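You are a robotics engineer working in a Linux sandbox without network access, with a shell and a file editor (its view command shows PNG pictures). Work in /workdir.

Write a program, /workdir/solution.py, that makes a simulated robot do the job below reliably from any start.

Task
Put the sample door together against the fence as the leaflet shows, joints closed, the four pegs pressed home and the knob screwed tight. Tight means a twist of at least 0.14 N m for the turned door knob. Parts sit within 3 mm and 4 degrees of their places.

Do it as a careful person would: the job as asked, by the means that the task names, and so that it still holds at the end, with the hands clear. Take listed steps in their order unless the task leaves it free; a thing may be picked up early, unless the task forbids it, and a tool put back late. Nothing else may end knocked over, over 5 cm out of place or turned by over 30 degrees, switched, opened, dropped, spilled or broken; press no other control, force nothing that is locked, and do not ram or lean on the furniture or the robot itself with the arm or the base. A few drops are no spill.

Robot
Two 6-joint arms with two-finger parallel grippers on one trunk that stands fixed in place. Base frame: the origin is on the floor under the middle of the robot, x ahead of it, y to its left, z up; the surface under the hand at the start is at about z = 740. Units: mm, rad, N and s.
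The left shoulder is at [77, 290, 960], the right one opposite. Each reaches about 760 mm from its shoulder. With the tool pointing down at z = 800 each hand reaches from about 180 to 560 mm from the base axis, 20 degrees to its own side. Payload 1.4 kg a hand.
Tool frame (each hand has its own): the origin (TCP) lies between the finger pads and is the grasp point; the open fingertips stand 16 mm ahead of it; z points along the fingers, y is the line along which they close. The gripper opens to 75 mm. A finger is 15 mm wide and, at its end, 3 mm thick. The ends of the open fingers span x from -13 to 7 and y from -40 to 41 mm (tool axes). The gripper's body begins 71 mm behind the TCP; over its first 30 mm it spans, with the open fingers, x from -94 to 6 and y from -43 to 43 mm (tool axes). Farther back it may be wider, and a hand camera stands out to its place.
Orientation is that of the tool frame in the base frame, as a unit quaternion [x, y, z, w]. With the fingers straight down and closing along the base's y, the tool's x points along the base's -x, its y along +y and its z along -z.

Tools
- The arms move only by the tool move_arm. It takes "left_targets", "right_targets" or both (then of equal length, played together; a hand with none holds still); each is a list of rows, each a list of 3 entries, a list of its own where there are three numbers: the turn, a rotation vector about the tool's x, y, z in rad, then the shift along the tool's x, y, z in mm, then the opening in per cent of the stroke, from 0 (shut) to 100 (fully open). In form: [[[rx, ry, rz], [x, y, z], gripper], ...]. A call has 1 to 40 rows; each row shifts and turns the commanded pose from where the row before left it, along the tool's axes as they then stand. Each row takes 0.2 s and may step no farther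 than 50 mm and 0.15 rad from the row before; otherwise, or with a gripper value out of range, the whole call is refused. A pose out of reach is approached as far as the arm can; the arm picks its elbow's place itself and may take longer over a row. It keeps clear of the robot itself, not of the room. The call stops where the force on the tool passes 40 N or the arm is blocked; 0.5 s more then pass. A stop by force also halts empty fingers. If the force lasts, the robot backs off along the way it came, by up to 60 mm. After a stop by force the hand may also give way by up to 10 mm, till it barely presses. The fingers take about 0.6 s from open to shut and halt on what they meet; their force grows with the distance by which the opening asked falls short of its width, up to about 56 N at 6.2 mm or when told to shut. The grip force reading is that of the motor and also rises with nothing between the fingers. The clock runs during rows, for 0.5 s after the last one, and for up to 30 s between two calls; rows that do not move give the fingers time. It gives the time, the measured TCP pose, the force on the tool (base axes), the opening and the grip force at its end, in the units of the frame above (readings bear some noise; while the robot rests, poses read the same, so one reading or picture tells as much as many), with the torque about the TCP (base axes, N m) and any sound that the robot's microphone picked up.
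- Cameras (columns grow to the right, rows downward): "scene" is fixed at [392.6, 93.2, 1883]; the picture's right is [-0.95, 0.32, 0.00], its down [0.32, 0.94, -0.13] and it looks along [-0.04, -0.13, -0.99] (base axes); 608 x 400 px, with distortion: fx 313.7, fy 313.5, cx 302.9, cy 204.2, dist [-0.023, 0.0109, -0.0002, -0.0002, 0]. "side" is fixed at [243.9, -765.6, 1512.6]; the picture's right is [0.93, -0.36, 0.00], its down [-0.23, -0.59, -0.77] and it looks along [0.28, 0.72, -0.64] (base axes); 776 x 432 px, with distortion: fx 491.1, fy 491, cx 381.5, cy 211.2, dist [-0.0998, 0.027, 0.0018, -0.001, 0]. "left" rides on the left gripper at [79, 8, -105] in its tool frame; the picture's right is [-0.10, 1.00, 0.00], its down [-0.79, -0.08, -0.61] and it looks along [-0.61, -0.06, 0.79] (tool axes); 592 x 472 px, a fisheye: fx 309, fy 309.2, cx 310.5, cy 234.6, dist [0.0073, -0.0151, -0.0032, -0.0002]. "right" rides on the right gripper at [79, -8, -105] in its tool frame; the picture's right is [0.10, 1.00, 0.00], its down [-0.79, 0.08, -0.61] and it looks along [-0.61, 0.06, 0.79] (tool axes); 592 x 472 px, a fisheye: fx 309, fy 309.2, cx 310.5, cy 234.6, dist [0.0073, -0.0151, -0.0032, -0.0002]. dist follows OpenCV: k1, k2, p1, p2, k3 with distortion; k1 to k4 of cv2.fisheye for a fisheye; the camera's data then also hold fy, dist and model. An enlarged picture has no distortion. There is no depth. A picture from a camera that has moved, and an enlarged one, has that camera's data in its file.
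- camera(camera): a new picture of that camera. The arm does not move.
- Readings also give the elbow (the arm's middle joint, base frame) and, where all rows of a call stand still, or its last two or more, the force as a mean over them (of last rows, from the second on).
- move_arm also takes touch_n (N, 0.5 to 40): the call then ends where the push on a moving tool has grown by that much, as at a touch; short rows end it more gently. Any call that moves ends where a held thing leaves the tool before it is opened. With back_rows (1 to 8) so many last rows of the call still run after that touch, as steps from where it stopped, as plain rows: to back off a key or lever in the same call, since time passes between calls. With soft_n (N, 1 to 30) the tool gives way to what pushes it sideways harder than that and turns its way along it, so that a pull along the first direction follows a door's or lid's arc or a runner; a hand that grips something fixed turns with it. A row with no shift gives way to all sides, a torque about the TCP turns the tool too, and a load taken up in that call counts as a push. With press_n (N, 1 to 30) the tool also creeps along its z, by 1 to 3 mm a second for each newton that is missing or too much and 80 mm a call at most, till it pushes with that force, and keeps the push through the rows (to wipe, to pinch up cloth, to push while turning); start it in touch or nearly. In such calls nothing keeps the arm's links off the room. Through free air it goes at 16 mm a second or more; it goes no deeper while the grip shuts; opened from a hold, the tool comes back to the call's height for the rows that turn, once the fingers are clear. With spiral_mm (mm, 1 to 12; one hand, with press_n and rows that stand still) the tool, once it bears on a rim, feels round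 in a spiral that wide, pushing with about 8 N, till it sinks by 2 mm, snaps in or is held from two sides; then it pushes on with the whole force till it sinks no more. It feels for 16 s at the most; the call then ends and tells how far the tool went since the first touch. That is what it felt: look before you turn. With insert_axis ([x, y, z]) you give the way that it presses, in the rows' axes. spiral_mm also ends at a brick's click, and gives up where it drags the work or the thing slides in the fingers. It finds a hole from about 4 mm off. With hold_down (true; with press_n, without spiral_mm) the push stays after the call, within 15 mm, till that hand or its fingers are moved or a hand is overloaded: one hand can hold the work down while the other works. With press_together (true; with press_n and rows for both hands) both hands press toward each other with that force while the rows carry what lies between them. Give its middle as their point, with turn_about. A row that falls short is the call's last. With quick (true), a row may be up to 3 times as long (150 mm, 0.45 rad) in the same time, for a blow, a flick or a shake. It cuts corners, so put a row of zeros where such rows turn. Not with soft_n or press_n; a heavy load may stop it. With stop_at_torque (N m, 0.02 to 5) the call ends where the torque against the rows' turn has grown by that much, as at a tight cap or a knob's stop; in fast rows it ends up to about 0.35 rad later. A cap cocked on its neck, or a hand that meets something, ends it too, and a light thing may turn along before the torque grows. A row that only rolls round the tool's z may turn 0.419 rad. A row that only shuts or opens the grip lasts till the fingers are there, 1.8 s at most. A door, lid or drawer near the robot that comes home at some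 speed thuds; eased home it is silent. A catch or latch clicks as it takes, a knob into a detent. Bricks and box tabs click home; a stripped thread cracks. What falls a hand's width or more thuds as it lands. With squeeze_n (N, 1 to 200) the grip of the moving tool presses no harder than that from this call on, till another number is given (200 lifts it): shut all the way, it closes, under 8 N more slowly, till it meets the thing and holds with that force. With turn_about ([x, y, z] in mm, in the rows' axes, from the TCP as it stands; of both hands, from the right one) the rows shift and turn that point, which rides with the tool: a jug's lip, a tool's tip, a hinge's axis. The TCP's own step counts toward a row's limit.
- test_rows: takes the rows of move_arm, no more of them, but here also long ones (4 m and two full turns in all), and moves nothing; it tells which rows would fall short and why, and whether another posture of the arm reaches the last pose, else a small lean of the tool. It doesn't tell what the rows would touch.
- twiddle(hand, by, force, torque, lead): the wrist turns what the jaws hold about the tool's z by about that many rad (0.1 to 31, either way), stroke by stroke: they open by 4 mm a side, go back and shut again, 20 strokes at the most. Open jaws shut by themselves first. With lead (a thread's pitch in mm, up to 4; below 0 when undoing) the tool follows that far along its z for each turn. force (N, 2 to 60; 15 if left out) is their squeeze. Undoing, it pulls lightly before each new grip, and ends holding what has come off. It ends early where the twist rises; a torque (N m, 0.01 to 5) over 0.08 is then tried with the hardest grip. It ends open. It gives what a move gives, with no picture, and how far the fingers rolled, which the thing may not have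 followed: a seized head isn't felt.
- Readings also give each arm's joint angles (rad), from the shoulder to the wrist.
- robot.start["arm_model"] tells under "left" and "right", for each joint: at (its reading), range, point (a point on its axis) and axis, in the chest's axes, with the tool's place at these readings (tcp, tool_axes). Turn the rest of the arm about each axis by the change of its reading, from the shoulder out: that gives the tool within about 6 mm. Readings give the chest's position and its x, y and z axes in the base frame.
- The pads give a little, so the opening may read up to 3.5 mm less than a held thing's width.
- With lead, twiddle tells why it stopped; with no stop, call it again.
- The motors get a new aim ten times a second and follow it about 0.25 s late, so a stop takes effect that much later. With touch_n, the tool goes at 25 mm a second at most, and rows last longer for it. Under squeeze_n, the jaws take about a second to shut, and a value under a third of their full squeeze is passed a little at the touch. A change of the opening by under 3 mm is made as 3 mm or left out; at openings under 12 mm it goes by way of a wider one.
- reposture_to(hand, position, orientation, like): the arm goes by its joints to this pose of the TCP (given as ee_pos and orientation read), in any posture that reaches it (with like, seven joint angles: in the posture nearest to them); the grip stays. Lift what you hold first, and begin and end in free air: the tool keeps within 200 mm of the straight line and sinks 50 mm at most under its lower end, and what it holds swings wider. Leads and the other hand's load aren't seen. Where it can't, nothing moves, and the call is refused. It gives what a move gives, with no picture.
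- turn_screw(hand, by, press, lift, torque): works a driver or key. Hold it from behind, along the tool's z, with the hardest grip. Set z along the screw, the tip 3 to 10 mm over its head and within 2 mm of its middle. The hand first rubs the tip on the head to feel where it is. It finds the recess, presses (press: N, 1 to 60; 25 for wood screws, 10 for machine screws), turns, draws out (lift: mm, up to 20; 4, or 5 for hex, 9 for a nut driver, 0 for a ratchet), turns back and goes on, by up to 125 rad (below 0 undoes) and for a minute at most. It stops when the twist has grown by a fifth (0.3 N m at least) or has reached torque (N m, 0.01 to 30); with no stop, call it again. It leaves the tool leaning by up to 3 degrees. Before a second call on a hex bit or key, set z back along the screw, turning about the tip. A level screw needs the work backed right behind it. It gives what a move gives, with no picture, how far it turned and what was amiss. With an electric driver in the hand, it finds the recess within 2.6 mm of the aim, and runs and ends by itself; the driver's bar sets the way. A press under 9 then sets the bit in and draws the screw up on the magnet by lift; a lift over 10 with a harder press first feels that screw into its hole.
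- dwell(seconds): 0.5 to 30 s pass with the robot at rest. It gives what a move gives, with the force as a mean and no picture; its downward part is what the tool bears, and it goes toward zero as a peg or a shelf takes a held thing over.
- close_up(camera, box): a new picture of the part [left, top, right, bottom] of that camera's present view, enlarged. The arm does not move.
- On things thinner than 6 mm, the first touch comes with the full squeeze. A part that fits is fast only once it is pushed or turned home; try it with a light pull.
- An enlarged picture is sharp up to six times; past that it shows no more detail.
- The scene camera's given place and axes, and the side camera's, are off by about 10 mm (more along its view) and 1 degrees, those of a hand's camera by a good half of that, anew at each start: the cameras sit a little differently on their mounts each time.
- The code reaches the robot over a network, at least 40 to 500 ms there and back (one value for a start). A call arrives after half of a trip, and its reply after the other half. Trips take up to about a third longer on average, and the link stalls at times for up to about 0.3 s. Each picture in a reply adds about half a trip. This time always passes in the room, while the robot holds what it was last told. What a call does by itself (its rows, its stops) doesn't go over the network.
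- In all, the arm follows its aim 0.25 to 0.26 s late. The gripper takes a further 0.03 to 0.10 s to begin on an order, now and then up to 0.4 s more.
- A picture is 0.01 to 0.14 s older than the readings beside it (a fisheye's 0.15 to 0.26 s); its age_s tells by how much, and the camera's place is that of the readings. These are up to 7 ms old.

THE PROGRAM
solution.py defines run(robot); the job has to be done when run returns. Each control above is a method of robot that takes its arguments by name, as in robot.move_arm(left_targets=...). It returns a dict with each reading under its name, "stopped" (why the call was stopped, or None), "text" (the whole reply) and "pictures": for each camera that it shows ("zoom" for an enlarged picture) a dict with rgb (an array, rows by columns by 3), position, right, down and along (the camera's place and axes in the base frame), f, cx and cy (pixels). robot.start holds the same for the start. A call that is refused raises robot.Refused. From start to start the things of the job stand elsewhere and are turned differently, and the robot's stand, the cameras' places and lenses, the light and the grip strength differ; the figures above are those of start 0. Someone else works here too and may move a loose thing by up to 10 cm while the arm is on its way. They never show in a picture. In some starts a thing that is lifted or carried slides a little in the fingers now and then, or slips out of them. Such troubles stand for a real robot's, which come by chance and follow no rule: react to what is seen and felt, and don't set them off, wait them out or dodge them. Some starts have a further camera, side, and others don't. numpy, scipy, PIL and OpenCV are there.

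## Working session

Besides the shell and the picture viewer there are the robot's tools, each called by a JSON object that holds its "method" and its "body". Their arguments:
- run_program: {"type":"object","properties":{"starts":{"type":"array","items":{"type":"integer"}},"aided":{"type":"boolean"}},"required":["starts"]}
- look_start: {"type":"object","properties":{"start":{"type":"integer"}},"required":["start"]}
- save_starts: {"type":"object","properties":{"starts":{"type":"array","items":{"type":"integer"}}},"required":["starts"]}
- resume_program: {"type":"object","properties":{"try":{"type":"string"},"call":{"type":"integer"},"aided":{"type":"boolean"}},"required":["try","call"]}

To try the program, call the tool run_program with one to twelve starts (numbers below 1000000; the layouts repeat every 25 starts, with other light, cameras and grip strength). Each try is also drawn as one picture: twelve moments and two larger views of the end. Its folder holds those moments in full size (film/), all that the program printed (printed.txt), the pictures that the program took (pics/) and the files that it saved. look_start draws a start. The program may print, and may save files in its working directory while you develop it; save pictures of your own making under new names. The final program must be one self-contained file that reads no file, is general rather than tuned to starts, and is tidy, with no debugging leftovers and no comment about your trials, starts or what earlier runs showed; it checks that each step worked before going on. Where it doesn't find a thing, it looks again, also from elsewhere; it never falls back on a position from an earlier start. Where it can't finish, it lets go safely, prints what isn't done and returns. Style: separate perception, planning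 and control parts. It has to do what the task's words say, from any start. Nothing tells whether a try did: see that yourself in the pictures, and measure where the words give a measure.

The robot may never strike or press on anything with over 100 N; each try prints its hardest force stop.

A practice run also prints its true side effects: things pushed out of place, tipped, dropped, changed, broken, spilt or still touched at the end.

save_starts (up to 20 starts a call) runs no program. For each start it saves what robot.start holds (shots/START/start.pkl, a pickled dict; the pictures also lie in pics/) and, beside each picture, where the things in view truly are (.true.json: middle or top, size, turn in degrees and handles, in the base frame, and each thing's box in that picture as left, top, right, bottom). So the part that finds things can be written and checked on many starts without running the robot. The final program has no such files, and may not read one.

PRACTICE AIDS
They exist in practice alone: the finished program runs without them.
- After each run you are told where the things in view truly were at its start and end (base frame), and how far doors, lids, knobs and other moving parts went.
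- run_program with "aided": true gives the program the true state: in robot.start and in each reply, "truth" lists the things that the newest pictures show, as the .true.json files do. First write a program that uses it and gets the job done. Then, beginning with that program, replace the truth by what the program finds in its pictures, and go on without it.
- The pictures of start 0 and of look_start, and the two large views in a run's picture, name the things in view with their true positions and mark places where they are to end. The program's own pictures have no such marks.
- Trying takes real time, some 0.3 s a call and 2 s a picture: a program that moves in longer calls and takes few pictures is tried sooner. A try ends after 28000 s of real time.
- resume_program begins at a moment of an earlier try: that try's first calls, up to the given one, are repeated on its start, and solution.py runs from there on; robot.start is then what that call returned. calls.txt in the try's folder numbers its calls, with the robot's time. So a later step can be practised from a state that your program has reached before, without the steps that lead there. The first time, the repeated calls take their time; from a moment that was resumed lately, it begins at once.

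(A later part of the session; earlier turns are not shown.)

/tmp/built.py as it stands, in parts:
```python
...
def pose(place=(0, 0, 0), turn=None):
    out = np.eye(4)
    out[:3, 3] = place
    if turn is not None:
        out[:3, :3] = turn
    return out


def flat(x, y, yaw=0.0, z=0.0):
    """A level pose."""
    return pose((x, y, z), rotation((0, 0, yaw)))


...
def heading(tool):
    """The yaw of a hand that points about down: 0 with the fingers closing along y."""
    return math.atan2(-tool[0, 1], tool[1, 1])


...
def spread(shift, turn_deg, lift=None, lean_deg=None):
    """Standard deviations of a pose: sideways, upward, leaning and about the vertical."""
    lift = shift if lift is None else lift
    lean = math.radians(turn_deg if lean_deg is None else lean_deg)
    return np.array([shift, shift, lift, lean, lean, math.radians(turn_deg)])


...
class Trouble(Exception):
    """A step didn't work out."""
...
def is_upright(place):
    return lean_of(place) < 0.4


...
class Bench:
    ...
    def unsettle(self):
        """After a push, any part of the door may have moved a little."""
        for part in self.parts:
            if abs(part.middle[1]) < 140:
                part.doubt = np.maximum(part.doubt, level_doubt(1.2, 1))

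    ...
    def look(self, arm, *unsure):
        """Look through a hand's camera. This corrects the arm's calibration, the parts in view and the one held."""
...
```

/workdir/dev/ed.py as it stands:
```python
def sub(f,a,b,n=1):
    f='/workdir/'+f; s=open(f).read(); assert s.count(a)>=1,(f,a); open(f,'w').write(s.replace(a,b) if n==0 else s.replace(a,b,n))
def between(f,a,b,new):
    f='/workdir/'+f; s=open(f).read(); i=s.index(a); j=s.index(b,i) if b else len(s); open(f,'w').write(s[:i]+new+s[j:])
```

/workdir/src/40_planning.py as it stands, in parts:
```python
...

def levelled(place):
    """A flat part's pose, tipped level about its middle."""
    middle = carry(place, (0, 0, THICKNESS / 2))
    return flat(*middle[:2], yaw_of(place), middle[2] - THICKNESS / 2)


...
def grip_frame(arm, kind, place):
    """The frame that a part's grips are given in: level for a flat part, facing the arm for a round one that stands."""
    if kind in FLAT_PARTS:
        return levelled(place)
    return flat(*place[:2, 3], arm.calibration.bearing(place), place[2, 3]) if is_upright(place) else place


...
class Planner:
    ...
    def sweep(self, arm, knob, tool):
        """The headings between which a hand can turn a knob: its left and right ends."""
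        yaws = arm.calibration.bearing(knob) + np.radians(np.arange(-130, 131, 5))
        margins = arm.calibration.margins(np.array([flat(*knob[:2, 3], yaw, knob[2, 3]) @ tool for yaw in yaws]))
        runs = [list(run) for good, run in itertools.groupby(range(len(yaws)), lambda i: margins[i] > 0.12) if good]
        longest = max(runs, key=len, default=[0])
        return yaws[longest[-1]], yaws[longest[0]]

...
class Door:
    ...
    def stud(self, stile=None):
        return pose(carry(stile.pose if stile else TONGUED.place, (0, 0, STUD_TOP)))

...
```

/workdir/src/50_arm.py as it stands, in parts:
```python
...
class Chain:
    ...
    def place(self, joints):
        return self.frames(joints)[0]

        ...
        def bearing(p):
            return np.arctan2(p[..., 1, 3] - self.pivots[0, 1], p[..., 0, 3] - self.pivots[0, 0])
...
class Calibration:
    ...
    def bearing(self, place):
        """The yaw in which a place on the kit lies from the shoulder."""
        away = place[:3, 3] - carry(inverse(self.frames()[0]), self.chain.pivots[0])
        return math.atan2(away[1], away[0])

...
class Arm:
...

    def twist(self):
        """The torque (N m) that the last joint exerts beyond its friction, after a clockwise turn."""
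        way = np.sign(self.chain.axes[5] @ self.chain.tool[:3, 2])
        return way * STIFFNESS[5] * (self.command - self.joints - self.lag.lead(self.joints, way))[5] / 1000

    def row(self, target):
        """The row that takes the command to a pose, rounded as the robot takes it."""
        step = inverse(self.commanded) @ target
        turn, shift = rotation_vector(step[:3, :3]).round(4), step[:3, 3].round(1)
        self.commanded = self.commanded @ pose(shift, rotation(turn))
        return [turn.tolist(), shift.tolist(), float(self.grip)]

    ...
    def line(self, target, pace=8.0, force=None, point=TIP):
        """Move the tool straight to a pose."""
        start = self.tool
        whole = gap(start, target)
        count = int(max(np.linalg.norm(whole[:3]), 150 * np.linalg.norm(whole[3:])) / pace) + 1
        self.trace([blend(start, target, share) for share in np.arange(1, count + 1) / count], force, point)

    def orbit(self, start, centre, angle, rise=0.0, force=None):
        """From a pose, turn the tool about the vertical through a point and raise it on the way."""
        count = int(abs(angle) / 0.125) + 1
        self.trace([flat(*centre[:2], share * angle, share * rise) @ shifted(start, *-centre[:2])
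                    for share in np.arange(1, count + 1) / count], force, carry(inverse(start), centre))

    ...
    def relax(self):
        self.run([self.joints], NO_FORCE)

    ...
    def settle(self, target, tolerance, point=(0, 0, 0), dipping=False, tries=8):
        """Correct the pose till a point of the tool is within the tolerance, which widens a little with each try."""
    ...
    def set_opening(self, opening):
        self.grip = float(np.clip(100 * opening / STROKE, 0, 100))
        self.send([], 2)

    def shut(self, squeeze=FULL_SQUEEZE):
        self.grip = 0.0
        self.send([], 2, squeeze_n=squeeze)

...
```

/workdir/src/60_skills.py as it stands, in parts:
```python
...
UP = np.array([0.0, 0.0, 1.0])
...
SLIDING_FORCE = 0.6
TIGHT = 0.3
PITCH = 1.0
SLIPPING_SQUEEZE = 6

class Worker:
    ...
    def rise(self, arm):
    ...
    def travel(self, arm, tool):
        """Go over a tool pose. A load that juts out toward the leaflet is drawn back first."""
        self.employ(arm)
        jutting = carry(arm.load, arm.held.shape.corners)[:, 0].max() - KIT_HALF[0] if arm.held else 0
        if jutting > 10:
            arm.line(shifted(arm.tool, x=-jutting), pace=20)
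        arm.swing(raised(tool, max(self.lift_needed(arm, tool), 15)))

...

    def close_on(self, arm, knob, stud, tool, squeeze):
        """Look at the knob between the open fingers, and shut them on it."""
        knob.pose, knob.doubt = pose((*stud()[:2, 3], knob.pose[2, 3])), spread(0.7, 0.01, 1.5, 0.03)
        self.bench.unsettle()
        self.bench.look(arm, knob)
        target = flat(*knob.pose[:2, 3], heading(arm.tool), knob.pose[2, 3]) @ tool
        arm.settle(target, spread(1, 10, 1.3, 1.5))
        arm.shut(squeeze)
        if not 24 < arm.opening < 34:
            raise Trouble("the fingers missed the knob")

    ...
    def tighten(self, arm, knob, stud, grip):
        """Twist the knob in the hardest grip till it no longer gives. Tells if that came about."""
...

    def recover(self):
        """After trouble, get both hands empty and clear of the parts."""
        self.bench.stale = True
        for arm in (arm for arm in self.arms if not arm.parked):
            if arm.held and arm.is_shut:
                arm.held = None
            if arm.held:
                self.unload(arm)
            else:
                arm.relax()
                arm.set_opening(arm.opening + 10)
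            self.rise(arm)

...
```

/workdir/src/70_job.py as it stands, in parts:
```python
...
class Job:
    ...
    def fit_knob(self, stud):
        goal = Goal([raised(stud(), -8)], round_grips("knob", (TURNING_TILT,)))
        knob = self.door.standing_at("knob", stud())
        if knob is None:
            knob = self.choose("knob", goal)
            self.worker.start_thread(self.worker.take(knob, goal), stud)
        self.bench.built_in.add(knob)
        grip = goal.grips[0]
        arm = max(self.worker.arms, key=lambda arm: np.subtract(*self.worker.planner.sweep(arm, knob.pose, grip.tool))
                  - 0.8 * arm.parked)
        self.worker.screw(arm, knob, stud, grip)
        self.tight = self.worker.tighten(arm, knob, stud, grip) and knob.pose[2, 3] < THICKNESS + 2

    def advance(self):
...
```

```bash
cd /workdir && cat src/10_geometry.py src/20_models.py; cat dev/harness.py dev/sol_full.py dev/ed.py
```

```text
# ----------------------------------------------------------------------------
# Geometry (mm, rad; a pose is a 4 x 4 matrix)
# ----------------------------------------------------------------------------

def rotation(vector):
    return Rotation.from_rotvec(np.array(vector, float)).as_matrix()


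def rotation_vector(matrix):
    return Rotation.from_matrix(matrix).as_rotvec()


def pose(place=(0, 0, 0), turn=None):
    out = np.eye(4)
    out[:3, 3] = place
    if turn is not None:
        out[:3, :3] = turn
    return out


def flat(x, y, yaw=0.0, z=0.0):
    """A level pose."""
    return pose((x, y, z), rotation((0, 0, yaw)))


def inverse(p):
    return pose(-p[:3, :3].T @ p[:3, 3], p[:3, :3].T)


def carry(p, points):
    return np.asarray(points, float) @ p[:3, :3].T + p[:3, 3]


def nudge(p, step):
    """Shift a pose and turn it about its own origin, both along the outer axes."""
    return pose(p[:3, 3] + step[:3], rotation(step[3:]) @ p[:3, :3])


def shifted(p, x=0.0, y=0.0, z=0.0):
    return pose(p[:3, 3] + (x, y, z), p[:3, :3])


def gap(a, b):
    """The step that nudges pose a to pose b."""
    return np.r_[b[:3, 3] - a[:3, 3], rotation_vector(b[:3, :3] @ a[:3, :3].T)]


def blend(a, b, share):
    return nudge(a, share * gap(a, b))


def twice(turn):
    """Applies a turn to both halves of a step."""
    return np.kron(np.eye(2), turn)


def yaw_of(p):
    return math.atan2(p[1, 0] - p[0, 1], p[0, 0] + p[1, 1])


def heading(tool):
    """The yaw of a hand that points about down: 0 with the fingers closing along y."""
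    return math.atan2(-tool[0, 1], tool[1, 1])


def lean_of(p):
    return math.acos(np.clip(p[2, 2], -1, 1))


def wrap(angle):
    return (angle + math.pi) % (2 * math.pi) - math.pi


def unit(v):
    v = np.asarray(v, float)
    return v / np.maximum(np.linalg.norm(v, axis=-1, keepdims=True), 1e-12)


def spread(shift, turn_deg, lift=None, lean_deg=None):
    """Standard deviations of a pose: sideways, upward, leaning and about the vertical."""
    lift = shift if lift is None else lift
    lean = math.radians(turn_deg if lean_deg is None else lean_deg)
    return np.array([shift, shift, lift, lean, lean, math.radians(turn_deg)])


# ----------------------------------------------------------------------------
# Perception: what the things look like
#
# Places are given in the kit's frame: the origin lies in the middle of the kit
# board's top, x points at the fence, y to the left and z up.
# ----------------------------------------------------------------------------

PINE, CEDAR, WALNUT, FELT, BLACK, STEEL, UNKNOWN, TABLE, DESK_MAT = range(9)

KIT_HALF = np.array([147.5, 430.0])
KIT_HEIGHT = 17.0
TABLE_HEIGHT = 740.0
FENCE_X = 131.0
HOLDER_Y = -375.0
HOLDER_XS = (5.0, 43.0, 81.0, 119.0)
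THICKNESS = 18.0
HOLE_INSET = 6.0
HOLE_Y = 110.0
PEG_LENGTH = 35.0
PEG_FOOT = 2.0
STUD_TOP = 29.0
KNOB_HEIGHT = 28.0
FLAT_PARTS = ("grooved stile", "tongued stile", "rail", "board")
ROUND_PARTS = ("peg", "knob")


class Solid:
    """A convex piece of one material."""

    def __init__(self, corners, material):
        self.corners = np.array(corners, float)
        self.material = material
        hull = ConvexHull(self.corners)
        _, first, face = np.unique(hull.equations.round(4) + 0.0, axis=0,
                                   return_index=True, return_inverse=True)
        face = face.ravel()
        self.planes = hull.equations[first]
        self.edges = sorted({tuple(sorted(set(hull.simplices[a]) & set(hull.simplices[b])))
                             for a, neighbours in enumerate(hull.neighbors)
                             for b in neighbours if face[a] != face[b]})


class Shape:
    """Convex pieces and round marks (x, y, z, radius), with points along all their edges."""

    def __init__(self, solids, marks=(), step=2.5):
        self.solids = solids
        points, tangents = [], []
        for solid in solids:
            for a, b in solid.edges:
                run = solid.corners[b] - solid.corners[a]
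                length = np.linalg.norm(run)
                count = max(1, int(length / step)) if length > 1 else 0
                points += [solid.corners[a] + run * (k + 0.5) / count for k in range(count)]
                tangents += [run / length] * count
        plain = len(points)
        for x, y, z, radius in marks:
            for angle in np.arange(12) * math.pi / 6:
                points.append((x + radius * math.cos(angle), y + radius * math.sin(angle), z))
                tangents.append((-math.sin(angle), math.cos(angle), 0))
        self.points = np.array(points)
        self.tangents = np.array(tangents)
        self.marked = np.arange(len(points)) >= plain
        self.corners = np.vstack([solid.corners for solid in solids])
        self.low = self.corners.min(axis=0)
        self.high = self.corners.max(axis=0)
        self.middle = (self.low + self.high) / 2


def box(xs, ys, zs):
    return list(itertools.product(xs, ys, zs))


def both(value):
    return (-value, value)


def mirrored(corners, x=1, y=1):
    return np.array(corners, float) * (x, y, 1)


def turned(profile, sides=20):
    """Corners of a round piece, from its (radius, height) profile."""
    angles = np.arange(sides) * 2 * math.pi / sides
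    grow = 2 / (1 + math.cos(math.pi / sides))
    return [(grow * r * math.cos(a), grow * r * math.sin(a), z) for r, z in profile for a in angles]


def kit_shape():
    x, y = KIT_HALF
    solids = [Solid(box(both(x), both(y), (-16, -0.05)), PINE),
              Solid(box(both(x - 0.4), both(y - 0.4), (-1, 0)), FELT),
              Solid(box((FENCE_X, 145), both(146), (0, 14)), PINE),
              Solid(box((-10, 134), (HOLDER_Y - 15, HOLDER_Y + 15), (0, 14)), PINE)]
    solids += [Solid(box((102, FENCE_X), (131 * side, 146 * side), (0, 14)), PINE) for side in both(1)]
    screws = [(a, b * side, 14, 3) for side in both(1) for a, b in ((138.5, 90), (108, 138.5), (126, 138.5))]
    return Shape(solids, screws, step=4)


def stile_shape(tongued):
    """Long along y. The mortises open toward +x in the tongued stile, toward -x in the grooved one."""
    slot = (5.4, 12.6)
    pieces = [box(both(19), both(130), (0, slot[0])), box(both(19), both(130), (slot[1], THICKNESS)),
              box(both(19), (122.4, 130), slot), box(both(19), (-130, -122.4), slot),
              box((-19, -9), both(122.4), slot), box((-9, 19 if tongued else 12), both(97.6), slot)]
    facing = 1 if tongued else -1
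    solids = [Solid(mirrored(piece, x=facing), PINE) for piece in pieces]
    if tongued:
        solids.append(Solid(box((19, 22.5), both(91), (6, 12)) + box((24,), both(91), (7.5, 10.5)), PINE))
        solids.append(Solid(turned([(2, THICKNESS), (2, STUD_TOP - 0.6), (1.4, STUD_TOP)], 12), STEEL))
    return Shape(solids, [(facing * HOLE_INSET, y, THICKNESS, 4.25) for y in both(HOLE_Y)])


def rail_shape():
    """Long along x, with the groove toward +y."""
    tenon = box((72, 96), (-11, 13), (6, 12)) + box((99,), (-9, 11), (7.5, 10.5))
    pieces = [box(both(72), both(19), (0, 5.2)), box(both(72), both(19), (12.8, THICKNESS)),
              box(both(72), (-19, 13), (5.2, 12.8)), tenon, mirrored(tenon, x=-1)]
    return Shape([Solid(piece, PINE) for piece in pieces], [(x, 1, 12, 4.7) for x in both(85)])


def board_shape():
    """Long along y, with the tongue toward +x."""
    def face(inner, shoulder, outer):
        return (box(both(18), both(90.5), (inner, shoulder)) + box(both(16.8), both(91.7), (inner, shoulder))
                + box(both(16.5), both(91.7), (outer,)))
    tongue = box((-12, 21.5), both(96.6), (6, 12)) + box((23,), both(95.1), (7.5, 10.5))
    return Shape([Solid(piece, CEDAR) for piece in (face(12.6, 16.5, THICKNESS), face(5.4, 1.5, 0), tongue)])


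@functools.lru_cache(maxsize=None)
def finger_shape(opening):
    """Both fingers, in the tool's frame."""
    tip = box((-6.1, 6.5), (-0.6, 1.9), (16,))
    kink = box((-29.5, 7.1), (0.2, 6.3), (-11.4,))
    root = box((-67.5, 7.2), (3.2, 23), (-52,))
    return Shape([Solid(mirrored(np.add(piece, (0, opening / 2, 0)), y=side), BLACK)
                  for piece in (tip + kink, kink + root) for side in both(1)], step=1.5)


SHAPES = {
    "kit": kit_shape(),
    "grooved stile": stile_shape(False),
    "tongued stile": stile_shape(True),
    "rail": rail_shape(),
    "board": board_shape(),
    "peg": Shape([Solid(turned([(3.4, 0), (4, 0.6), (4, PEG_LENGTH - 0.6), (3.4, PEG_LENGTH)], 16), WALNUT)]),
    "knob": Shape([Solid(turned([(11, 0), (11, 12.5)]), WALNUT),
                   Solid(turned([(11, 12.5), (15.5, 16), (15.5, 25), (12, KNOB_HEIGHT)]), WALNUT)]),
    "palm": Shape([Solid(box((-110, 14), both(70), (-110, -54)), BLACK)], step=500),
}


class Body:
    """A shape at a pose, and how far that pose may be off (in its own axes)."""

    def __init__(self, kind, place, doubt=None, shape=None):
        self.kind = kind
        self.shape = shape or SHAPES[kind]
        self.pose = place
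        self.doubt = doubt

    @property
    def middle(self):
        return carry(self.pose, self.shape.middle)

    @property
    def bottom(self):
        return carry(self.pose, self.shape.corners)[:, 2].min()

    @property
    def covariance(self):
        axes = twice(self.pose[:3, :3])
        return axes * self.doubt ** 2 @ axes.T


def cast(bodies, origin, directions):
    """What rays meet first: distance, index of the body, material and the surface's normal."""
    count = len(directions)
    reach = np.full(count, 1e5)
    owner = np.full(count, -1)
    material = np.full(count, UNKNOWN)
    normal = np.tile((0.0, 0.0, 1.0), (count, 1))
    for index, body in enumerate(bodies):
        start = carry(inverse(body.pose), origin)
        local = directions @ body.pose[:3, :3]
        local[local == 0] = 1e-9
        low, high = (body.shape.low - start) / local, (body.shape.high - start) / local
        near = np.flatnonzero(np.minimum(low, high).max(axis=1) < np.maximum(low, high).min(axis=1))
        for solid in body.shape.solids if len(near) else ():
            slope = local[near] @ solid.planes[:, :3].T
            slope[slope == 0] = 1e-9
            distance = -(solid.planes[:, :3] @ start + solid.planes[:, 3]) / slope
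            entries = np.where(slope < 0, distance, -np.inf)
            entry = entries.max(axis=1)
            hit = (entry > 0) & (entry < np.where(slope > 0, distance, np.inf).min(axis=1)) & (entry < reach[near])
            rays = near[hit]
            reach[rays], owner[rays], material[rays] = entry[hit], index, solid.material
            normal[rays] = solid.planes[entries[hit].argmax(axis=1), :3] @ body.pose[:3, :3].T
    return reach, owner, material, normal


def depth_in(body, points):
    """How deep points lie in a body; below 0, at least how far outside."""
    local = carry(inverse(body.pose), points)
    return np.max([-(local @ solid.planes[:, :3].T + solid.planes[:, 3]).max(axis=-1)
                   for solid in body.shape.solids], axis=0)
"""dev: logging hooks. use: from harness import *; hook(robot)"""
import sys; sys.path.insert(0,'/workdir/dev')
import lib
from lib import *
import traceback,os
class G: n=0; K=None; truth=[]; f=None; robot=None; calls=0; t=0; pics=True; stop=None
def log(*a):
    if G.f is None: G.f=open('log.txt','w')
    print(f'[{G.calls}]',*a,file=G.f); G.f.flush()
def v(x,n=1): return '('+' '.join(f'{a:.{n}f}' for a in np.ravel(x))+')'
def ps(P): return v([*P[:3,3],np.degrees(yaw_of(P)),np.degrees(lean_of(P))])
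def ts(T): return v([*T[:3,3],np.degrees(heading(T)),np.degrees(np.arccos(np.clip(-T[2,2],-1,1)))])
def es(e): return v(np.r_[e[:3],np.degrees(e[3:])])
class Logged:
    def __init__(s,r): s._r=r; s.start=r.start; s.Refused=r.Refused
    def __getattr__(s,name):
        f=getattr(s._r,name)
        def call(**k):
            out=f(**k); G.calls+=1; G.t=out.get('t',G.t)
            if 'truth' in out and out.get('pictures'): G.truth=out['truth']
            opts={a:b for a,b in k.items() if 'targets' not in a}
            opts.pop('squeeze_n',0)
            if out.get('stopped') or (name not in('camera','close_up') and opts): log(name,opts,'STOP:',out.get('stopped'),[(a,b) for a,b in out.items() if not any(a.startswith(p) for p in('left_','right_','chest','text','truth','pictures','stopped','left joints','right joints'))])
            elif any('heard' in a or 'sound' in a or 'reach' in a for a in out): log(name,[(a,b) for a,b in out.items() if 'heard' in a or 'sound' in a or 'reach' in a])
            return out
        return call
def truth_of(part):
    if G.K is None: return ''
    c=[t for t in G.truth if KINDS.get(t['name'])==part.kind]
    if not c: return 'T?'
    t=min(c,key=lambda t:np.linalg.norm(carry(inverse(G.K),t['centre'])-part.middle))
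    return 'T'+v([*(carry(inverse(G.K),t['centre'])-part.middle),wrap(np.radians(t['yaw']+(-90 if part.kind=='tongued stile' else 90)))*57.3,t['tilt']])
def trace(cls,name,show):
    f=getattr(cls,name)
    def g(self,*a,**k):
        n=G.calls
        try: r=f(self,*a,**k)
        except Trouble as e: log(name,'TROUBLE',e); raise
        s=show(self,r,G.calls-n,*a,**k)
        if s is not None: log(name,s)
        return r
    setattr(cls,name,g)
def show_look(b,r,n,arm,*unsure):
    view,fit=r; G.n+=1
    if G.pics: cv2.imwrite(f'v{G.n:03d}.jpg',draw(view,b.bodies+view.riders,1.5),[1,80])
    d=gap(arm.calibration.camera,view.pose); tool=view.pose@inverse(arm.mount); d=gap(arm.calibration.camera@inverse(arm.mount),tool)
    s=f'#{G.n} {arm.side[0]} {ts(tool)} sh {fit.share:.2f}/{fit.count} d{es(d)} n{n}'
    for p in list(unsure)+([arm.held] if arm.held else []): s+=f' | {p.kind[:7]} {ps(p.pose)} {fit.shares.get(p,-1):.2f}/{fit.counts.get(p,0)} {truth_of(p)}'
    low=[f'{p.kind[:5]}{v(p.pose[:2,3],0)}{fit.shares[p]:.2f}/{fit.counts[p]}' for p in b.parts if fit.counts.get(p,0)>100 and fit.shares[p]<.4]
    return s+(' LOW '+' '.join(low) if low else '')
RAW=[]
def door(w): log('DOOR',' '.join(f'{p.kind[:5]}{ps(p.pose)}{truth_of(p)}' for p in w.bench.parts if abs(p.pose[1,3])<140))
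def hook(robot):
    if 'truth' in robot.start:
        k=[t for t in robot.start['truth'] if 'kit' in t['name']]
        if k: G.K=flat(*k[0]['centre'][:2],0,757)
    trace(Bench,'look',show_look)
    trace(Bench,'survey',lambda b,r,n:' '.join(f'{p.kind[:7]}{ps(p.pose)}' for p in b.parts))
    trace(Bench,'inspect',lambda b,r,n,arm,p:f'{p.kind} {ps(p.pose)}')
    trace(Arm,'settle',lambda a,r,n,T,tol,point=(0,0,0),**k:f'{n}x left {es(a.error(T,point))}' if n else None)
    trace(Arm,'line',lambda a,r,n,T,*x,**k:f'{ts(T)} err {es(a.error(T))} F{v(a.reply[a.side+"_wrist_force"])}'+(f' load {ps(a.load)}' if a.held else '')+(f' f{v(x[1],0)}' if len(x)>1 and np.any(x[1]) else ''))
    trace(Arm,'dip',lambda a,r,n,d,p:f'{d:.1f} -> {ps(a.load) if a.held else ts(a.tool)}')
    trace(Arm,'orbit',lambda a,r,n,s0,c,ang,*x,**k:f'{np.degrees(ang):.0f} -> {ts(a.tool)} lag{v(np.degrees(a.command-a.joints-a.lag.lead(a.joints,0)))} tw {a.twist():.2f} M{v(a.reply[a.side+"_torque"],2)} F{v(a.reply[a.side+"_wrist_force"])} w{a.opening} g{a.reply[a.side+"_gripper_force"]}'+(f' load {ps(a.load)}' if a.held else ''))
    trace(Arm,'swing',lambda a,r,n,T,*x,**k:f'{a.side[0]} {ts(T)} err {es(a.error(T))}')
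    trace(Worker,'pick',lambda w,r,n,arm,p,g:f'{p.kind} opening {arm.opening} force {arm.reply[arm.side+"_gripper_force"]}')
    trace(Planner,'fetch',lambda w,r,n,p,*a:f'{p.kind} '+(f'{r[0].side} grip {ts(r[1].tool)} open {r[1].opening:.0f} final {r[2]}' if r else 'None'))
    trace(Seeker,'missed',lambda s,r,n,o:f'{v(o,2)} next {v(s.best(),2)}')
    adv=Job.advance
    def advance(j):
        if not j.bench.stale:
            G.step=getattr(G,'step',0)+1; st=j.next_step(); checkpoint(j,f'{G.calls}'); log('=====',st and st[0],f't={G.t:.0f} real={time.time()-G.t0:.0f}')
            if G.stop and G.stop(j,st): raise KeyError('stop')
        return adv(j)
    Job.advance=advance; G.t0=time.time()
    G.robot=Logged(robot); return G.robot
def guarded(f,robot):
    t=time.time()
    try: f(hook(robot))
    except Exception: log(traceback.format_exc()); print(traceback.format_exc()[-900:])
    print('real %.0f s, cpu %.0f s, looks %d'%(time.time()-t,time.process_time(),G.n))

class _P(pickle.Pickler):
    def persistent_id(s,o): return 'robot' if isinstance(o,Logged) else None
class _U(pickle.Unpickler):
    def persistent_load(s,i): return G.robot
def checkpoint(w,name):
    with open(f'cp_{name}.pkl','wb') as f: _P(f).dump((w,G.calls,G.K,G.n))
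    door(w)
def restore(path):
    w,G.calls,G.K,G.n=_U(open('/workdir/runs/'+path,'rb')).load()
    b=w.bench
    if not hasattr(b,'ties'):
        b.ties={}; b.built_in=set(); w.door.pegged=None; w.tight=False; f=w.door.filled()
        for sl in BOARDS:
            if sl in f and sl.lacking(f[sl])<3: b.tie(f[sl],f[GROOVED],f[GROOVED].pose@inverse(GROOVED.place)@sl.place)
        for sl,sd in HOLES if b.fastened else ():
            h=w.door.hole(sl,sd,f[sl]); p=w.door.standing_at('peg',h)
            if p in b.fastened: b.tie(p,f[sl],raised(h,-15)); w.door.pegged=f; b.built_in.update(f.values())
    return w
import sys; sys.path.insert(0,'/workdir/dev')
from harness import *
def run(robot): guarded(lambda r: Job(r).run(), robot)
def sub(f,a,b,n=1):
    f='/workdir/'+f; s=open(f).read(); assert s.count(a)>=1,(f,a); open(f,'w').write(s.replace(a,b) if n==0 else s.replace(a,b,n))
def between(f,a,b,new):
    f='/workdir/'+f; s=open(f).read(); i=s.index(a); j=s.index(b,i) if b else len(s); open(f,'w').write(s[:i]+new+s[j:])
```

```bash
cd /workdir
python3 - <<'E'
import sys; sys.path.insert(0,'dev')
from ed import *
sub('src/60_skills.py','''TIGHT = 0.3
PITCH = 1.0
SLIPPING_SQUEEZE = 6''','''TIGHT = 0.2
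PITCH = 0.7
SLIPPING_SQUEEZE = 25''')
between('src/60_skills.py','    def close_on(self','    def recover(self)','''    def close_on(self, arm, knob, stud, tool):
        """Look at the knob between the open fingers, and shut them on it."""
        knob.pose, knob.doubt = pose((*stud()[:2, 3], knob.pose[2, 3])), spread(0.7, 0.01, 1.5, 0.03)
        self.bench.unsettle()
        self.bench.look(arm, knob)
        arm.settle(facing(knob.pose, heading(arm.tool)) @ tool, spread(1, 10, 1.3, 1.5))
        arm.shut(SLIPPING_SQUEEZE)
        if not 24 < arm.opening < 34:
            raise Trouble("the fingers missed the knob")

    def screw(self, arm, knob, stud, grip):
        """Screw the knob down, stroke by stroke, in a grip that slips once it is tight.

        A first stroke with open fingers shows how much of the twist comes from the arm's own friction.
        """
        first, last = self.planner.sweep(arm, knob.pose, grip.tool)
        self.travel(arm, facing(knob.pose, first) @ grip.tool)
        arm.set_opening(grip.opening)
        self.bench.look(arm)
        arm.line(facing(knob.pose, first) @ grip.tool, pace=5)
        arm.orbit(facing(knob.pose, first) @ grip.tool, knob.pose[:3, 3], last - first)
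        friction, tight_strokes = arm.twist, 0
        for _ in range(math.ceil(12 * math.tau / (first - last))):
            arm.orbit(facing(knob.pose, last) @ grip.tool, knob.pose[:3, 3], first - last)
            self.close_on(arm, knob, stud, grip.tool)
            push = 6 if knob.pose[2, 3] > STUD_TOP - 7.5 else 2
            arm.orbit(arm.tool, knob.pose[:3, 3], last - first, PITCH * (last - first) / math.tau, -push * UP)
            tight_strokes = tight_strokes + 1 if arm.twist - friction > TIGHT else 0
            arm.relax()
            arm.set_opening(grip.opening)
            if tight_strokes == 2:
                break
        self.bench.unsettle()
        self.rise(arm)
        self.bench.look(arm, knob)
        if tight_strokes < 2 or knob.pose[2, 3] > THICKNESS + 2:
            raise Trouble("the knob hasn't come tight on its seat")

''')
between('src/50_arm.py','    def twist(self):','    def row(self','''    @property
    def twist(self):
        """The torque (N m) against a clockwise turn about the vertical, with the arm's own friction."""
        return self.reply[f"{self.side}_torque"][2]

''')
sub('src/40_planning.py','''def levelled(place):''','''def facing(place, yaw):
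    """A level pose at the same point."""
    return flat(*place[:2, 3], yaw, place[2, 3])


def levelled(place):''')
sub('src/40_planning.py','return flat(*place[:2, 3], arm.calibration.bearing(place), place[2, 3]) if is_upright(place) else place','return facing(place, arm.calibration.bearing(place)) if is_upright(place) else place')
sub('src/40_planning.py','np.array([flat(*knob[:2, 3], yaw, knob[2, 3]) @ tool for yaw in yaws])','np.array([facing(knob, yaw) @ tool for yaw in yaws])')
sub('src/70_job.py','''        self.tight = self.worker.tighten(arm, knob, stud, grip) and knob.pose[2, 3] < THICKNESS + 2
''','''        self.tight, self.closed_at = True, None
''')
sub('dev/harness.py','a.twist()','a.twist')
E
grep -n "flat(\*.*\[:2, 3\].*\[2, 3\])" src/*.py; cat runs/029_start9/log.txt | tail -5; cat solution.py | head -60
```

```text
src/40_planning.py:28:    return flat(*place[:2, 3], yaw, place[2, 3])
[811] orbit -0 -> (-74.1 0.6 44.5 2.3 10.5) lag(-1.1 -0.1 1.8 0.8 1.7 5.1) tw 0.73 M(-0.09 -0.08 0.71) F(2.2 2.2 2.2) w29.6 g60.0
[812] T 1.6 M 0.74
[815] line (-74.1 1.2 77.2 2.3 10.5) err (0.5 0.1 0.2 0.0 -0.1 -0.2) F(0.6 -0.4 -2.0)
[816] look #206 r (-74.6 0.3 76.6 2.4 10.3) sh 0.78/885 d(0.0 -0.8 -0.4 -0.1 0.1 -0.1) n1 | knob (-72.4 1.4 18.2 -0.0 0.0) 0.36/64 T(-0.6 0.6 -0.2 12.0 0.0)
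[816] DOOR groov(112.0 0.0 0.1 0.4 0.0)T(-2.0 -0.0 -0.1 -1.0 0.0) rail(19.2 -110.6 -0.1 -0.5 0.0)T(-3.2 0.6 0.1 -1.0 0.0) rail(20.7 111.2 -0.1 179.0 0.0)T(0.3 0.8 0.1 179.0 0.0) board(75.0 -0.2 0.1 0.4 0.0)T(-1.5 0.2 -0.1 -1.0 0.0) board(39.0 -0.5 0.0 0.4 0.0)T(-1.5 1.4 -0.0 -1.0 0.0) board(3.0 -0.7 0.0 0.4 0.0)T(-1.5 1.7 -0.0 -1.0 0.0) board(-33.0 -0.9 0.0 0.4 0.0)T(-1.5 1.9 -0.0 -1.0 0.0) tongu(-73.4 0.9 0.1 -1.1 0.1)T(-0.1 1.1 -0.6 -1.0 0.0) peg(106.7 -110.0 3.0 0.4 0.0)T(-176.7 2.0 -0.5 123.0 0.0) peg(105.3 110.0 3.1 0.4 0.0)T(0.7 0.0 -0.6 148.0 0.0) peg(-69.5 -109.2 3.0 -1.2 0.0)T(-0.5 1.2 -0.5 123.0 0.0) peg(-65.3 110.8 3.2 -1.2 0.0)T(1.3 1.2 0.3 141.0 0.0) knob(-72.4 1.4 18.2 -0.0 0.0)T(-0.6 0.6 -0.2 12.0 0.0)
import sys; sys.path.insert(0,'/workdir/dev')
from harness import *
def M(arm): return arm.reply[arm.side+'_torque'][2]
def main(robot):
    j=restore('025_start9/cp_655.pkl'); w=j.worker; b=j.bench
    stud=functools.partial(j.door.stud,j.door.filled()[TONGUED])
    goal = Goal([raised(stud(), -8)], round_grips("knob", (TURNING_TILT,))); knob=j.choose('knob',goal)
    arm=w.take(knob,goal); w.start_thread(arm,stud); b.built_in.add(knob); grip=goal.grips[0]
    log('friction',v(np.degrees(arm.lag.lead(arm.joints,1)-arm.lag.lead(arm.joints,0)),2))
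    first, last = w.planner.sweep(arm, knob.pose, grip.tool)
    target = flat(*knob.pose[:2, 3], first, knob.pose[2, 3]) @ grip.tool
    w.travel(arm, target); arm.set_opening(grip.opening); b.look(arm); arm.line(target, pace=5)
    for k in range(14):
        w.close_on(arm, knob, stud, grip.tool, 6)
        arm.orbit(arm.tool, knob.pose[:3, 3], last - first, PITCH * (last - first) / math.tau, -3*(k%2) * UP)
        arm.send([],4); m=M(arm); log('still M',m)
        if k<3: b.look(arm,knob)
        seated=m>0.1 or knob.pose[2,3]<18.2
        arm.relax(); arm.set_opening(grip.opening)
        arm.orbit(flat(*knob.pose[:2, 3], last, knob.pose[2, 3]) @ grip.tool, knob.pose[:3, 3], (first - last) * (0.5 if seated else 1))
        if seated: break
    checkpoint(j,f'{G.calls}')
    w.close_on(arm, knob, stud, grip.tool, 200)
    for T in (0,.1,.2,.3,.3,.3,.4,.4,.5,.5,.6,.6,.8,.8,1,1,1.3,1.3,1.6,1.6):
        arm.orbit(arm.tool, knob.pose[:3, 3], -0.002, force=np.array([0, 0, -5, 0, 0, -1000 * T])); arm.send([],4); log('T',T,'M',M(arm))
        if T in(.4,.8,1.3): b.look(arm,knob)
    arm.relax(); arm.set_opening(47); w.rise(arm); b.look(arm,knob); door(j)
def run(robot): guarded(main,robot)
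```

```bash
cd /workdir && grep -n "peg" runs/025_start9/log.txt | sed -n 1,60p | cut -c1-220; ls runs/025_start9 | grep -v '^v' | head -60; cat /tmp/a.py
```

```text
3:[6] survey grooved(112.0 0.0 0.0 0.0 0.0) peg(5.0 -375.0 2.0 0.0 0.0) peg(43.0 -375.0 2.0 0.0 0.0) peg(81.0 -375.0 2.0 0.0 0.0) peg(119.0 -375.0 2.0 0.0 0.0) tongued(-120.1 -295.1 0.0 0.1 0.0) rail(39.3 -280.5 0.0 -0.0
351:[338] ===== pressing peg 1 home t=620 real=1031
352:[338] fetch peg right grip (-11.9 0.0 37.8 -0.0 35.0) open 24 final True
353:[338] fetch peg right grip (-11.9 0.0 37.8 -0.0 35.0) open 24 final True
355:[340] look #86 r (-6.2 -373.2 69.5 -12.9 35.3) sh 0.81/662 d(-0.1 -0.3 0.3 0.1 -0.0 0.0) n1 | peg (5.2 -375.4 2.0 0.0 0.0) 0.83/60 T(-0.2 0.4 -0.5 90.0 0.0)
356:[340] inspect peg (5.2 -375.4 2.0 0.0 0.0)
358:[343] look #87 r (-7.3 -372.0 60.5 -12.8 34.8) sh 0.76/626 d(0.2 -0.4 0.4 0.0 -0.1 0.0) n1 | peg (5.2 -375.4 2.0 0.0 0.0) 0.79/58 T(-0.2 0.4 -0.5 90.0 0.0)
360:[346] look #88 r (-5.8 -373.0 39.6 -12.8 35.0) sh 0.78/436 d(0.1 0.3 0.2 0.0 -0.0 0.0) n1 | peg (5.1 -375.4 2.2 -12.8 0.1) 0.70/20 T(-0.1 0.3 0.3 90.0 0.0)
361:[346] pick peg opening 6.6 force 59.8
364:[349] look #89 r (98.8 -115.2 92.7 15.5 35.2) sh 0.76/1048 d(0.7 -0.2 0.2 0.1 -0.0 -0.2) n1 | peg (109.8 -111.6 55.7 15.6 0.3) 0.58/45 T(-0.7 -0.3 -1.2 119.0 0.0)
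366:[351] look #90 r (95.6 -115.6 60.5 15.6 35.0) sh 0.71/990 d(0.1 -0.6 0.5 -0.1 -0.0 -0.1) n1 | peg (106.6 -112.0 23.6 15.6 0.1) 0.60/45 T(0.4 0.0 -1.1 119.0 0.0)
368:[358] look #91 r (96.4 -112.7 58.2 16.1 35.3) sh 0.67/997 d(-0.6 1.1 -0.6 -0.0 0.1 0.1) n1 | peg (107.6 -108.5 21.7 16.1 0.8) 0.58/45 T(0.4 -0.3 -1.2 120.0 1.0)
370:[361] look #92 r (96.7 -113.6 58.1 17.1 35.3) sh 0.68/1005 d(-0.0 0.2 0.1 0.0 0.0 -0.0) n1 | peg (108.0 -109.6 21.6 17.0 0.5) 0.60/45 T(0.1 -0.4 -1.1 121.0 1.0)
373:[364] look #93 r (95.3 -113.9 52.3 17.0 34.7) sh 0.67/996 d(0.2 -0.2 0.4 0.0 -0.1 0.0) n1 | peg (105.9 -110.2 15.1 17.0 0.2) 0.64/28 T(0.1 0.2 -0.6 121.0 0.0)
379:[370] look #94 r (96.1 -113.8 40.9 16.2 34.8) sh 0.66/935 d(0.4 -0.5 0.4 0.0 -0.1 -0.1) n1 | peg (106.5 -110.3 3.3 16.1 0.2) 0.61/18 T(0.6 0.3 0.2 120.0 0.0) LOW board(39 1)0.39/112
381:[372] look #95 r (96.2 -113.8 40.9 16.1 34.8) sh 0.66/934 d(0.3 -0.0 0.6 -0.0 -0.1 0.0) n1 | peg (106.5 -110.2 3.2 16.1 0.1) 0.55/20 T(0.5 0.2 0.3 120.0 0.0) LOW board(39 1)0.39/112
383:[374] look #96 r (96.4 -113.7 40.8 16.2 34.7) sh 0.65/934 d(0.3 0.7 0.9 -0.0 -0.1 0.1) n1 | peg (106.6 -110.2 3.1 16.1 0.0) 0.57/21 T(0.4 0.2 0.4 120.0 0.0) LOW board(39 1)0.39/112
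386:[377] look #97 r (96.6 -113.5 40.6 16.0 34.6) sh 0.65/928 d(0.5 0.4 1.1 0.1 -0.1 -0.0) n1 | peg (106.8 -110.0 3.0 15.9 0.1) 0.27/15 T(0.2 -0.0 -0.5 120.0 0.0)
389:[380] look #98 r (96.4 -113.5 40.5 16.0 34.7) sh 0.65/928 d(1.5 0.6 2.4 0.2 -0.4 -0.1) n1 | peg (106.7 -110.0 2.9 16.0 0.1) 0.53/15 T(0.3 0.0 -0.4 120.0 0.0) LOW board(39 1)0.35/112
391:[384] look #99 r (97.0 -113.4 70.3 15.9 34.9) sh 0.75/1118 d(-2.0 -0.8 -3.9 -0.3 0.5 0.0) n1 | peg (109.5 -109.0 5.3 15.9 0.0) 0.49/55 T(-3.5 -1.0 -1.8 116.0 0.0)
393:[391] survey grooved(112.6 -0.2 0.0 -0.0 0.0) peg(43.1 -375.3 2.0 -0.0 0.0) peg(81.0 -375.3 2.0 0.0 0.0) peg(118.9 -375.2 2.0 0.0 0.0) knob(-53.3 -351.3 0.0 -0.0 0.0) rail(20.3 -110.8 -0.1 -0.3 0.0) rail(20.8 112.0 -
394:[391] fetch peg right grip (-11.9 0.0 37.8 -0.0 35.0) open 24 final True
396:[393] look #100 r (97.8 -115.1 71.8 15.9 34.9) sh 0.77/1055 d(-0.6 -0.2 -0.7 -0.0 0.2 -0.0) n1 | peg (108.3 -109.3 5.0 15.8 0.0) 0.41/56 T(-2.3 -0.7 -1.5 116.0 0.0)
397:[393] inspect peg (108.3 -109.3 5.0 15.8 0.0)
399:[396] look #101 r (96.5 -114.9 64.6 15.8 34.7) sh 0.76/1083 d(0.4 -0.3 0.5 0.1 -0.0 -0.1) n1 | peg (108.3 -109.3 5.0 15.8 0.0) 0.49/55 T(-2.3 -0.7 -1.5 116.0 0.0)
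402:[401] look #102 r (97.0 -113.3 43.4 15.5 35.3) sh 0.68/963 d(-0.4 0.0 -0.1 -0.1 0.0 0.0) n1 | peg (107.8 -109.2 4.9 16.0 0.6) 0.56/18 T(-1.9 -0.6 -1.4 118.0 1.0)
403:[401] pick peg opening 6.6 force 60.2
405:[403] look #103 r (97.2 -113.2 43.5 15.5 35.6) sh 0.68/956 d(-0.2 -0.1 -0.4 0.1 0.1 -0.1) n1 | peg (107.8 -109.2 4.4 16.0 0.7) 0.39/18 T(-0.7 -0.6 -0.9 118.0 1.0)
408:[406] look #104 r (97.5 -112.9 43.2 15.5 35.6) sh 0.68/954 d(1.0 -0.1 1.6 0.1 -0.2 -0.0) n1 | peg (107.9 -109.1 3.8 16.0 0.7) 0.53/19 T(-0.8 -0.7 -0.3 118.0 1.0)
410:[408] look #105 r (97.6 -112.8 43.2 15.5 35.4) sh 0.67/957 d(0.6 0.1 1.0 0.0 -0.2 -0.0) n1 | peg (107.9 -109.0 3.8 16.0 0.6) 0.50/20 T(-0.8 0.2 -0.3 118.0 1.0)
412:[410] look #106 r (97.6 -112.7 43.1 15.5 35.4) sh 0.67/956 d(0.6 0.1 1.1 0.1 -0.1 -0.1) n1 | peg (107.6 -109.1 3.0 16.0 0.6) 0.76/21 T(-0.5 0.3 -0.5 118.0 0.0)
415:[413] look #107 r (97.8 -112.6 43.0 15.6 35.1) sh 0.67/963 d(1.0 0.0 1.5 0.0 -0.3 -0.0) n1 | peg (107.5 -109.2 2.7 16.1 0.3) 0.55/20 T(-0.5 0.3 -0.2 118.0 1.0)
417:[417] look #108 r (98.1 -112.5 69.3 15.4 35.3) sh 0.79/1072 d(-2.0 -0.1 -3.4 -0.2 0.5 0.1) n1 | peg (109.6 -108.5 3.6 15.9 0.0) 0.47/53 T(-3.6 -0.5 -0.1 114.0 0.0)
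419:[424] survey grooved(112.6 -0.0 0.0 -0.0 0.0) peg(43.1 -375.3 2.0 -0.0 0.0) peg(81.0 -375.3 2.0 0.0 0.0) peg(118.9 -375.2 2.0 0.0 0.0) knob(-53.3 -351.3 0.0 -0.0 0.0) rail(20.3 -111.0 -0.1 -0.3 0.0) rail(20.8 111.8 -
420:[424] fetch peg right grip (-11.9 0.0 37.8 -0.0 35.0) open 24 final True
422:[426] look #109 r (97.9 -114.2 72.0 15.9 35.3) sh 0.80/1101 d(-0.5 -0.1 -0.6 -0.1 0.1 0.0) n1 | peg (107.6 -109.2 2.7 15.9 0.0) 0.62/56 T(-1.6 0.2 0.8 114.0 0.0)
423:[426] inspect peg (107.6 -109.2 2.7 15.9 0.0)
425:[429] look #110 r (95.0 -115.0 60.4 15.8 34.7) sh 0.75/1099 d(0.2 -0.5 0.1 0.1 0.0 -0.1) n1 | peg (107.5 -109.2 2.7 15.9 0.0) 0.79/53 T(-1.5 0.2 0.8 114.0 0.0)
428:[433] look #111 r (96.3 -113.0 40.9 14.8 34.9) sh 0.66/966 d(-0.3 -0.3 -0.3 -0.1 0.0 0.0) n1 | peg (107.1 -109.2 2.4 16.1 0.7) 0.25/16 T(-1.2 0.4 1.1 116.0 1.0) LOW board(74 1)0.38/234
429:[433] pick peg opening 6.6 force 60.8
431:[435] look #112 r (96.6 -113.2 40.7 14.6 35.1) sh 0.75/885 d(0.4 0.1 0.8 0.1 -0.1 -0.1) n1 | peg (107.2 -109.6 1.5 15.9 0.3) 0.40/15 T(-0.1 0.7 2.0 116.0 1.0)
433:[437] look #113 r (96.7 -113.1 40.7 14.6 35.0) sh 0.75/883 d(0.4 0.2 0.7 0.0 -0.1 0.0) n1 | peg (107.0 -109.6 1.2 15.8 0.3) 0.47/15 T(0.1 0.6 2.3 116.0 0.0)
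435:[439] look #114 r (96.9 -113.0 40.6 14.6 34.6) sh 0.75/886 d(0.7 -0.1 1.0 0.1 -0.1 -0.1) n1 | peg (106.4 -109.7 0.3 15.9 0.1) 0.59/17 T(0.6 0.8 3.2 116.0 1.0)
438:[442] look #115 r (97.1 -112.9 40.5 14.8 34.4) sh 0.72/888 d(0.4 0.2 0.9 -0.0 -0.1 0.1) n1 | peg (106.4 -109.7 -0.1 16.1 0.2) 0.56/16 T(0.5 0.7 3.6 116.0 1.0)
440:[444] look #116 r (96.8 -113.0 40.5 14.7 34.6) sh 0.72/888 d(1.1 0.8 1.5 0.0 -0.3 0.1) n1 | peg (106.3 -109.8 0.0 16.0 0.0) 0.38/21 T(0.7 0.8 2.5 116.0 0.0)
442:[448] look #117 r (97.2 -112.9 66.0 14.7 34.8) sh 0.83/1006 d(-1.7 -0.5 -2.8 -0.1 0.4 -0.0) n1 | peg (108.6 -108.8 2.0 16.0 0.0) 0.62/53 T(-2.6 -0.2 1.5 117.0 0.0)
443:[448] DOOR groov(112.5 -1.1 0.1 -0.0 0.0)T(0.5 2.1 -0.1 0.0 0.0) rail(20.2 -110.8 -0.1 -0.1 0.0)T(0.8 -0.2 0.1 0.0 0.0) rail(20.6 111.7 -0.0 179.7 0.0)T(0.4 -0.7 0.0 -180.0 0.0) board(74.7 0.8 -0.0 0.2 0.0)T(0.8 -0.9
444:[448] ===== pressing peg 2 home t=771 real=1382
445:[448] fetch peg right grip (-8.9 0.0 38.3 -0.0 20.0) open 24 final False
446:[448] fetch peg right grip (-8.9 0.0 38.3 -0.0 20.0) open 24 final False
448:[450] look #118 r (34.5 -374.2 65.8 -12.2 19.8) sh 0.77/486 d(0.3 -0.8 0.8 -0.2 -0.1 0.0) n1 | peg (43.2 -375.3 2.0 0.0 0.0) 0.79/62 T(-0.2 0.3 -0.5 90.0 0.0)
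449:[450] inspect peg (43.2 -375.3 2.0 0.0 0.0)
451:[453] look #119 r (33.2 -373.9 62.4 -12.0 19.7) sh 0.79/482 d(-0.3 -0.2 -0.2 -0.0 0.1 -0.0) n1 | peg (43.2 -375.3 2.0 0.0 0.0) 0.81/62 T(-0.2 0.3 -0.5 90.0 0.0)
454:[458] look #120 r (35.0 -373.7 39.4 -11.8 20.0) sh 0.82/317 d(-0.2 0.5 -0.6 0.1 0.1 0.0) n1 | peg (42.5 -375.5 1.4 -11.8 0.1) 0.18/22 T(0.4 0.5 1.1 90.0 0.0)
455:[458] pick peg opening 6.8 force 60.3
457:[460] look #121 r (36.2 -374.1 89.8 -11.8 20.3) sh 0.79/370 d(1.2 0.1 1.5 -0.1 -0.3 0.0) n1 | peg (43.9 -375.3 51.7 -11.8 0.4) 0.19/31 T(0.1 0.2 0.8 90.0 0.0)
459:[462] look #122 r (-85.1 -155.7 89.1 17.4 19.8) sh 0.72/1996 d(-0.4 0.3 -0.5 -0.0 0.1 0.1) n1 | peg (-76.9 -152.6 52.3 17.4 0.2) 0.59/44 T(-0.1 -0.5 0.2 119.0 0.0) LOW board(3 1)0.25/163
461:[464] look #123 r (-87.7 -154.9 42.7 17.5 19.9) sh 0.75/1248 d(-0.3 -0.8 -0.6 -0.1 0.1 -0.1) n1 | peg (-79.2 -151.7 6.1 17.5 0.3) 0.58/43 T(0.3 -0.3 0.4 123.0 0.0)
463:[466] look #124 r (-85.4 -153.8 40.8 17.2 20.4) sh 0.77/1231 d(-0.0 0.3 0.1 0.0 -0.0 0.1) n1 | peg (-76.6 -150.5 4.3 17.3 0.8) 0.57/44 T(-0.2 -0.4 0.2 122.0 0.0)
466:[470] look #125 r (-86.5 -154.3 69.2 17.3 19.9) sh 0.75/1803 d(0.6 0.4 0.5 0.1 -0.1 -0.0) n1 | peg (-79.7 -151.6 -0.0 17.3 0.0) 0.72/83 T(0.7 -0.4 0.5 122.0 0.0)
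calls.txt
cp_106.pkl
cp_139.pkl
cp_157.pkl
cp_177.pkl
cp_193.pkl
cp_215.pkl
cp_229.pkl
cp_279.pkl
cp_293.pkl
cp_302.pkl
cp_325.pkl
cp_338.pkl
cp_37.pkl
cp_448.pkl
cp_47.pkl
cp_518.pkl
cp_527.pkl
cp_589.pkl
cp_655.pkl
cp_96.pkl
film
film.png
log.txt
pics
printed.txt
solution.py
import sys; sys.path.insert(0,'/workdir/dev')
from harness import *
class R: pass
def sh(p): return 'None' if p is None else f'{p[0].side[0]}{np.degrees(np.arccos(-p[1].tool[2,2])):.0f}'+('' if p[1].opening-p[1].width>15 else f'r{(p[1].opening-p[1].width)/2:.0f}')
for s in map(int,sys.argv[1:]) if len(sys.argv)>1 else range(25):
    r=R(); r.start=start_of(s); j=Job(r); w=j.worker; K,B=truth_world(truth_things(s)); out=''
    for a in w.arms: a.calibration=Calibration(a.chain,K)
    for b in B[1:]:
        b.doubt=level_doubt(1,1)
        if lean_of(b.pose)>.03:
            o=resting(b.kind,*b.middle[:2],yaw_of(b.pose),B[:1]); b.pose,b.doubt=o.pose,spread(4,3,4,9)
        if b.kind=='grooved stile': b.pose=flat(112,0)
    w.bench.parts=B[1:]; t=time.time()
    def fetch(p,goal,aside=False):
        global out
        for _ in range(4):
            pl=w.planner.fetch(p,goal,aside)
            if pl is None:
                d=w.planner.drag(p,goal) if p.kind in('board','tongued stile') else None
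                if d is None: out+='[FAIL]'; return
                out+='D'+sh(w.planner.way(p,pushers(p.kind,d[0]),[p.pose@flat(6*d[0],0),d[1]]))+'>'; p.pose=d[1]; continue
            out+=sh(pl)
            if pl[2]: return
            a=pl[0]; a.hold=clamped(p.kind,inverse(grip_frame(a,p.kind,p.pose)@pl[1].tool)@(p.pose if p.kind in FLAT_PARTS else grip_frame(a,p.kind,p.pose))); a.opening=pl[1].width
            so=w.planner.stopover(p,goal,aside,a) or w.planner.stopover(p,goal,False,a)
            if so is None: out+='[NOSTOP]'; return
            p.pose,p.doubt=so[2],level_doubt(1,1); out+='S'+v([*p.pose[:2,3],yaw_of(p.pose)*57.3],0)
            if aside: return
        out+='[LOOP]'
    for _ in range(30):
        st=j.next_step()
        if st is None: break
        name,m,*a=st; out+=' '
        if m==j.clear: out+='C:'; fetch(a[0],Goal([],usual_grips(a[0].kind)),True)
        elif m==j.lay and not any(q.kind==a[0].kind for q in j.door.loose()): w.bench.parts.append(Body(a[0].kind,a[0].entry,level_doubt(1,1))); out+='?'
        elif m==j.fit_knob and not w.bench.of_kind('knob'): break
        elif m==j.fit_peg and not any(q.kind=='peg' for q in j.door.loose()): w.bench.parts.append(Body('peg',flat(5,-375,0,2),level_doubt(1,1)))
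        elif m==j.lay:
            p=j.choose(a[0].kind,a[0].goal); out+=p.kind[0].upper()+':'; fetch(p,a[0].goal); p.pose,p.doubt=a[0].entry,level_doubt(1,1)
        elif m==j.push_home:
            sl,p=a; out+='p'+sh(w.planner.way(p,pushers(p.kind,sl.rear),[p.pose@flat(6*sl.rear,0),sl.place]))[:4]; p.pose=sl.place
            if sl is TONGUED: j.closed_at=-70
            if sl is BOARDS[3]: out+=' sq'+''.join(sh(w.planner.way(j.door.filled()[q],tenon_grips(q.rear),[q.place]))[:3] for q in RAILS)
        elif m==j.fit_peg:
            h=a[0](); g=Goal([h,raised(h,-16)],usual_grips('peg')); p=j.choose('peg',g); out+='P:'; fetch(p,g); p.pose=raised(h,-16); w.bench.fastened.append(p)
        elif m==j.fit_knob:
            h=a[0](); g=Goal([raised(h,-8)],round_grips('knob',(0,))); p=j.choose('knob',g); out+='K:'; fetch(p,g); p.pose=raised(h,-11); w.bench.fastened.append(p)
        else: out+=name; break
    print(s,v(K[:2,3],0),out,'%.0fs'%(time.time()-t),flush=True)
```

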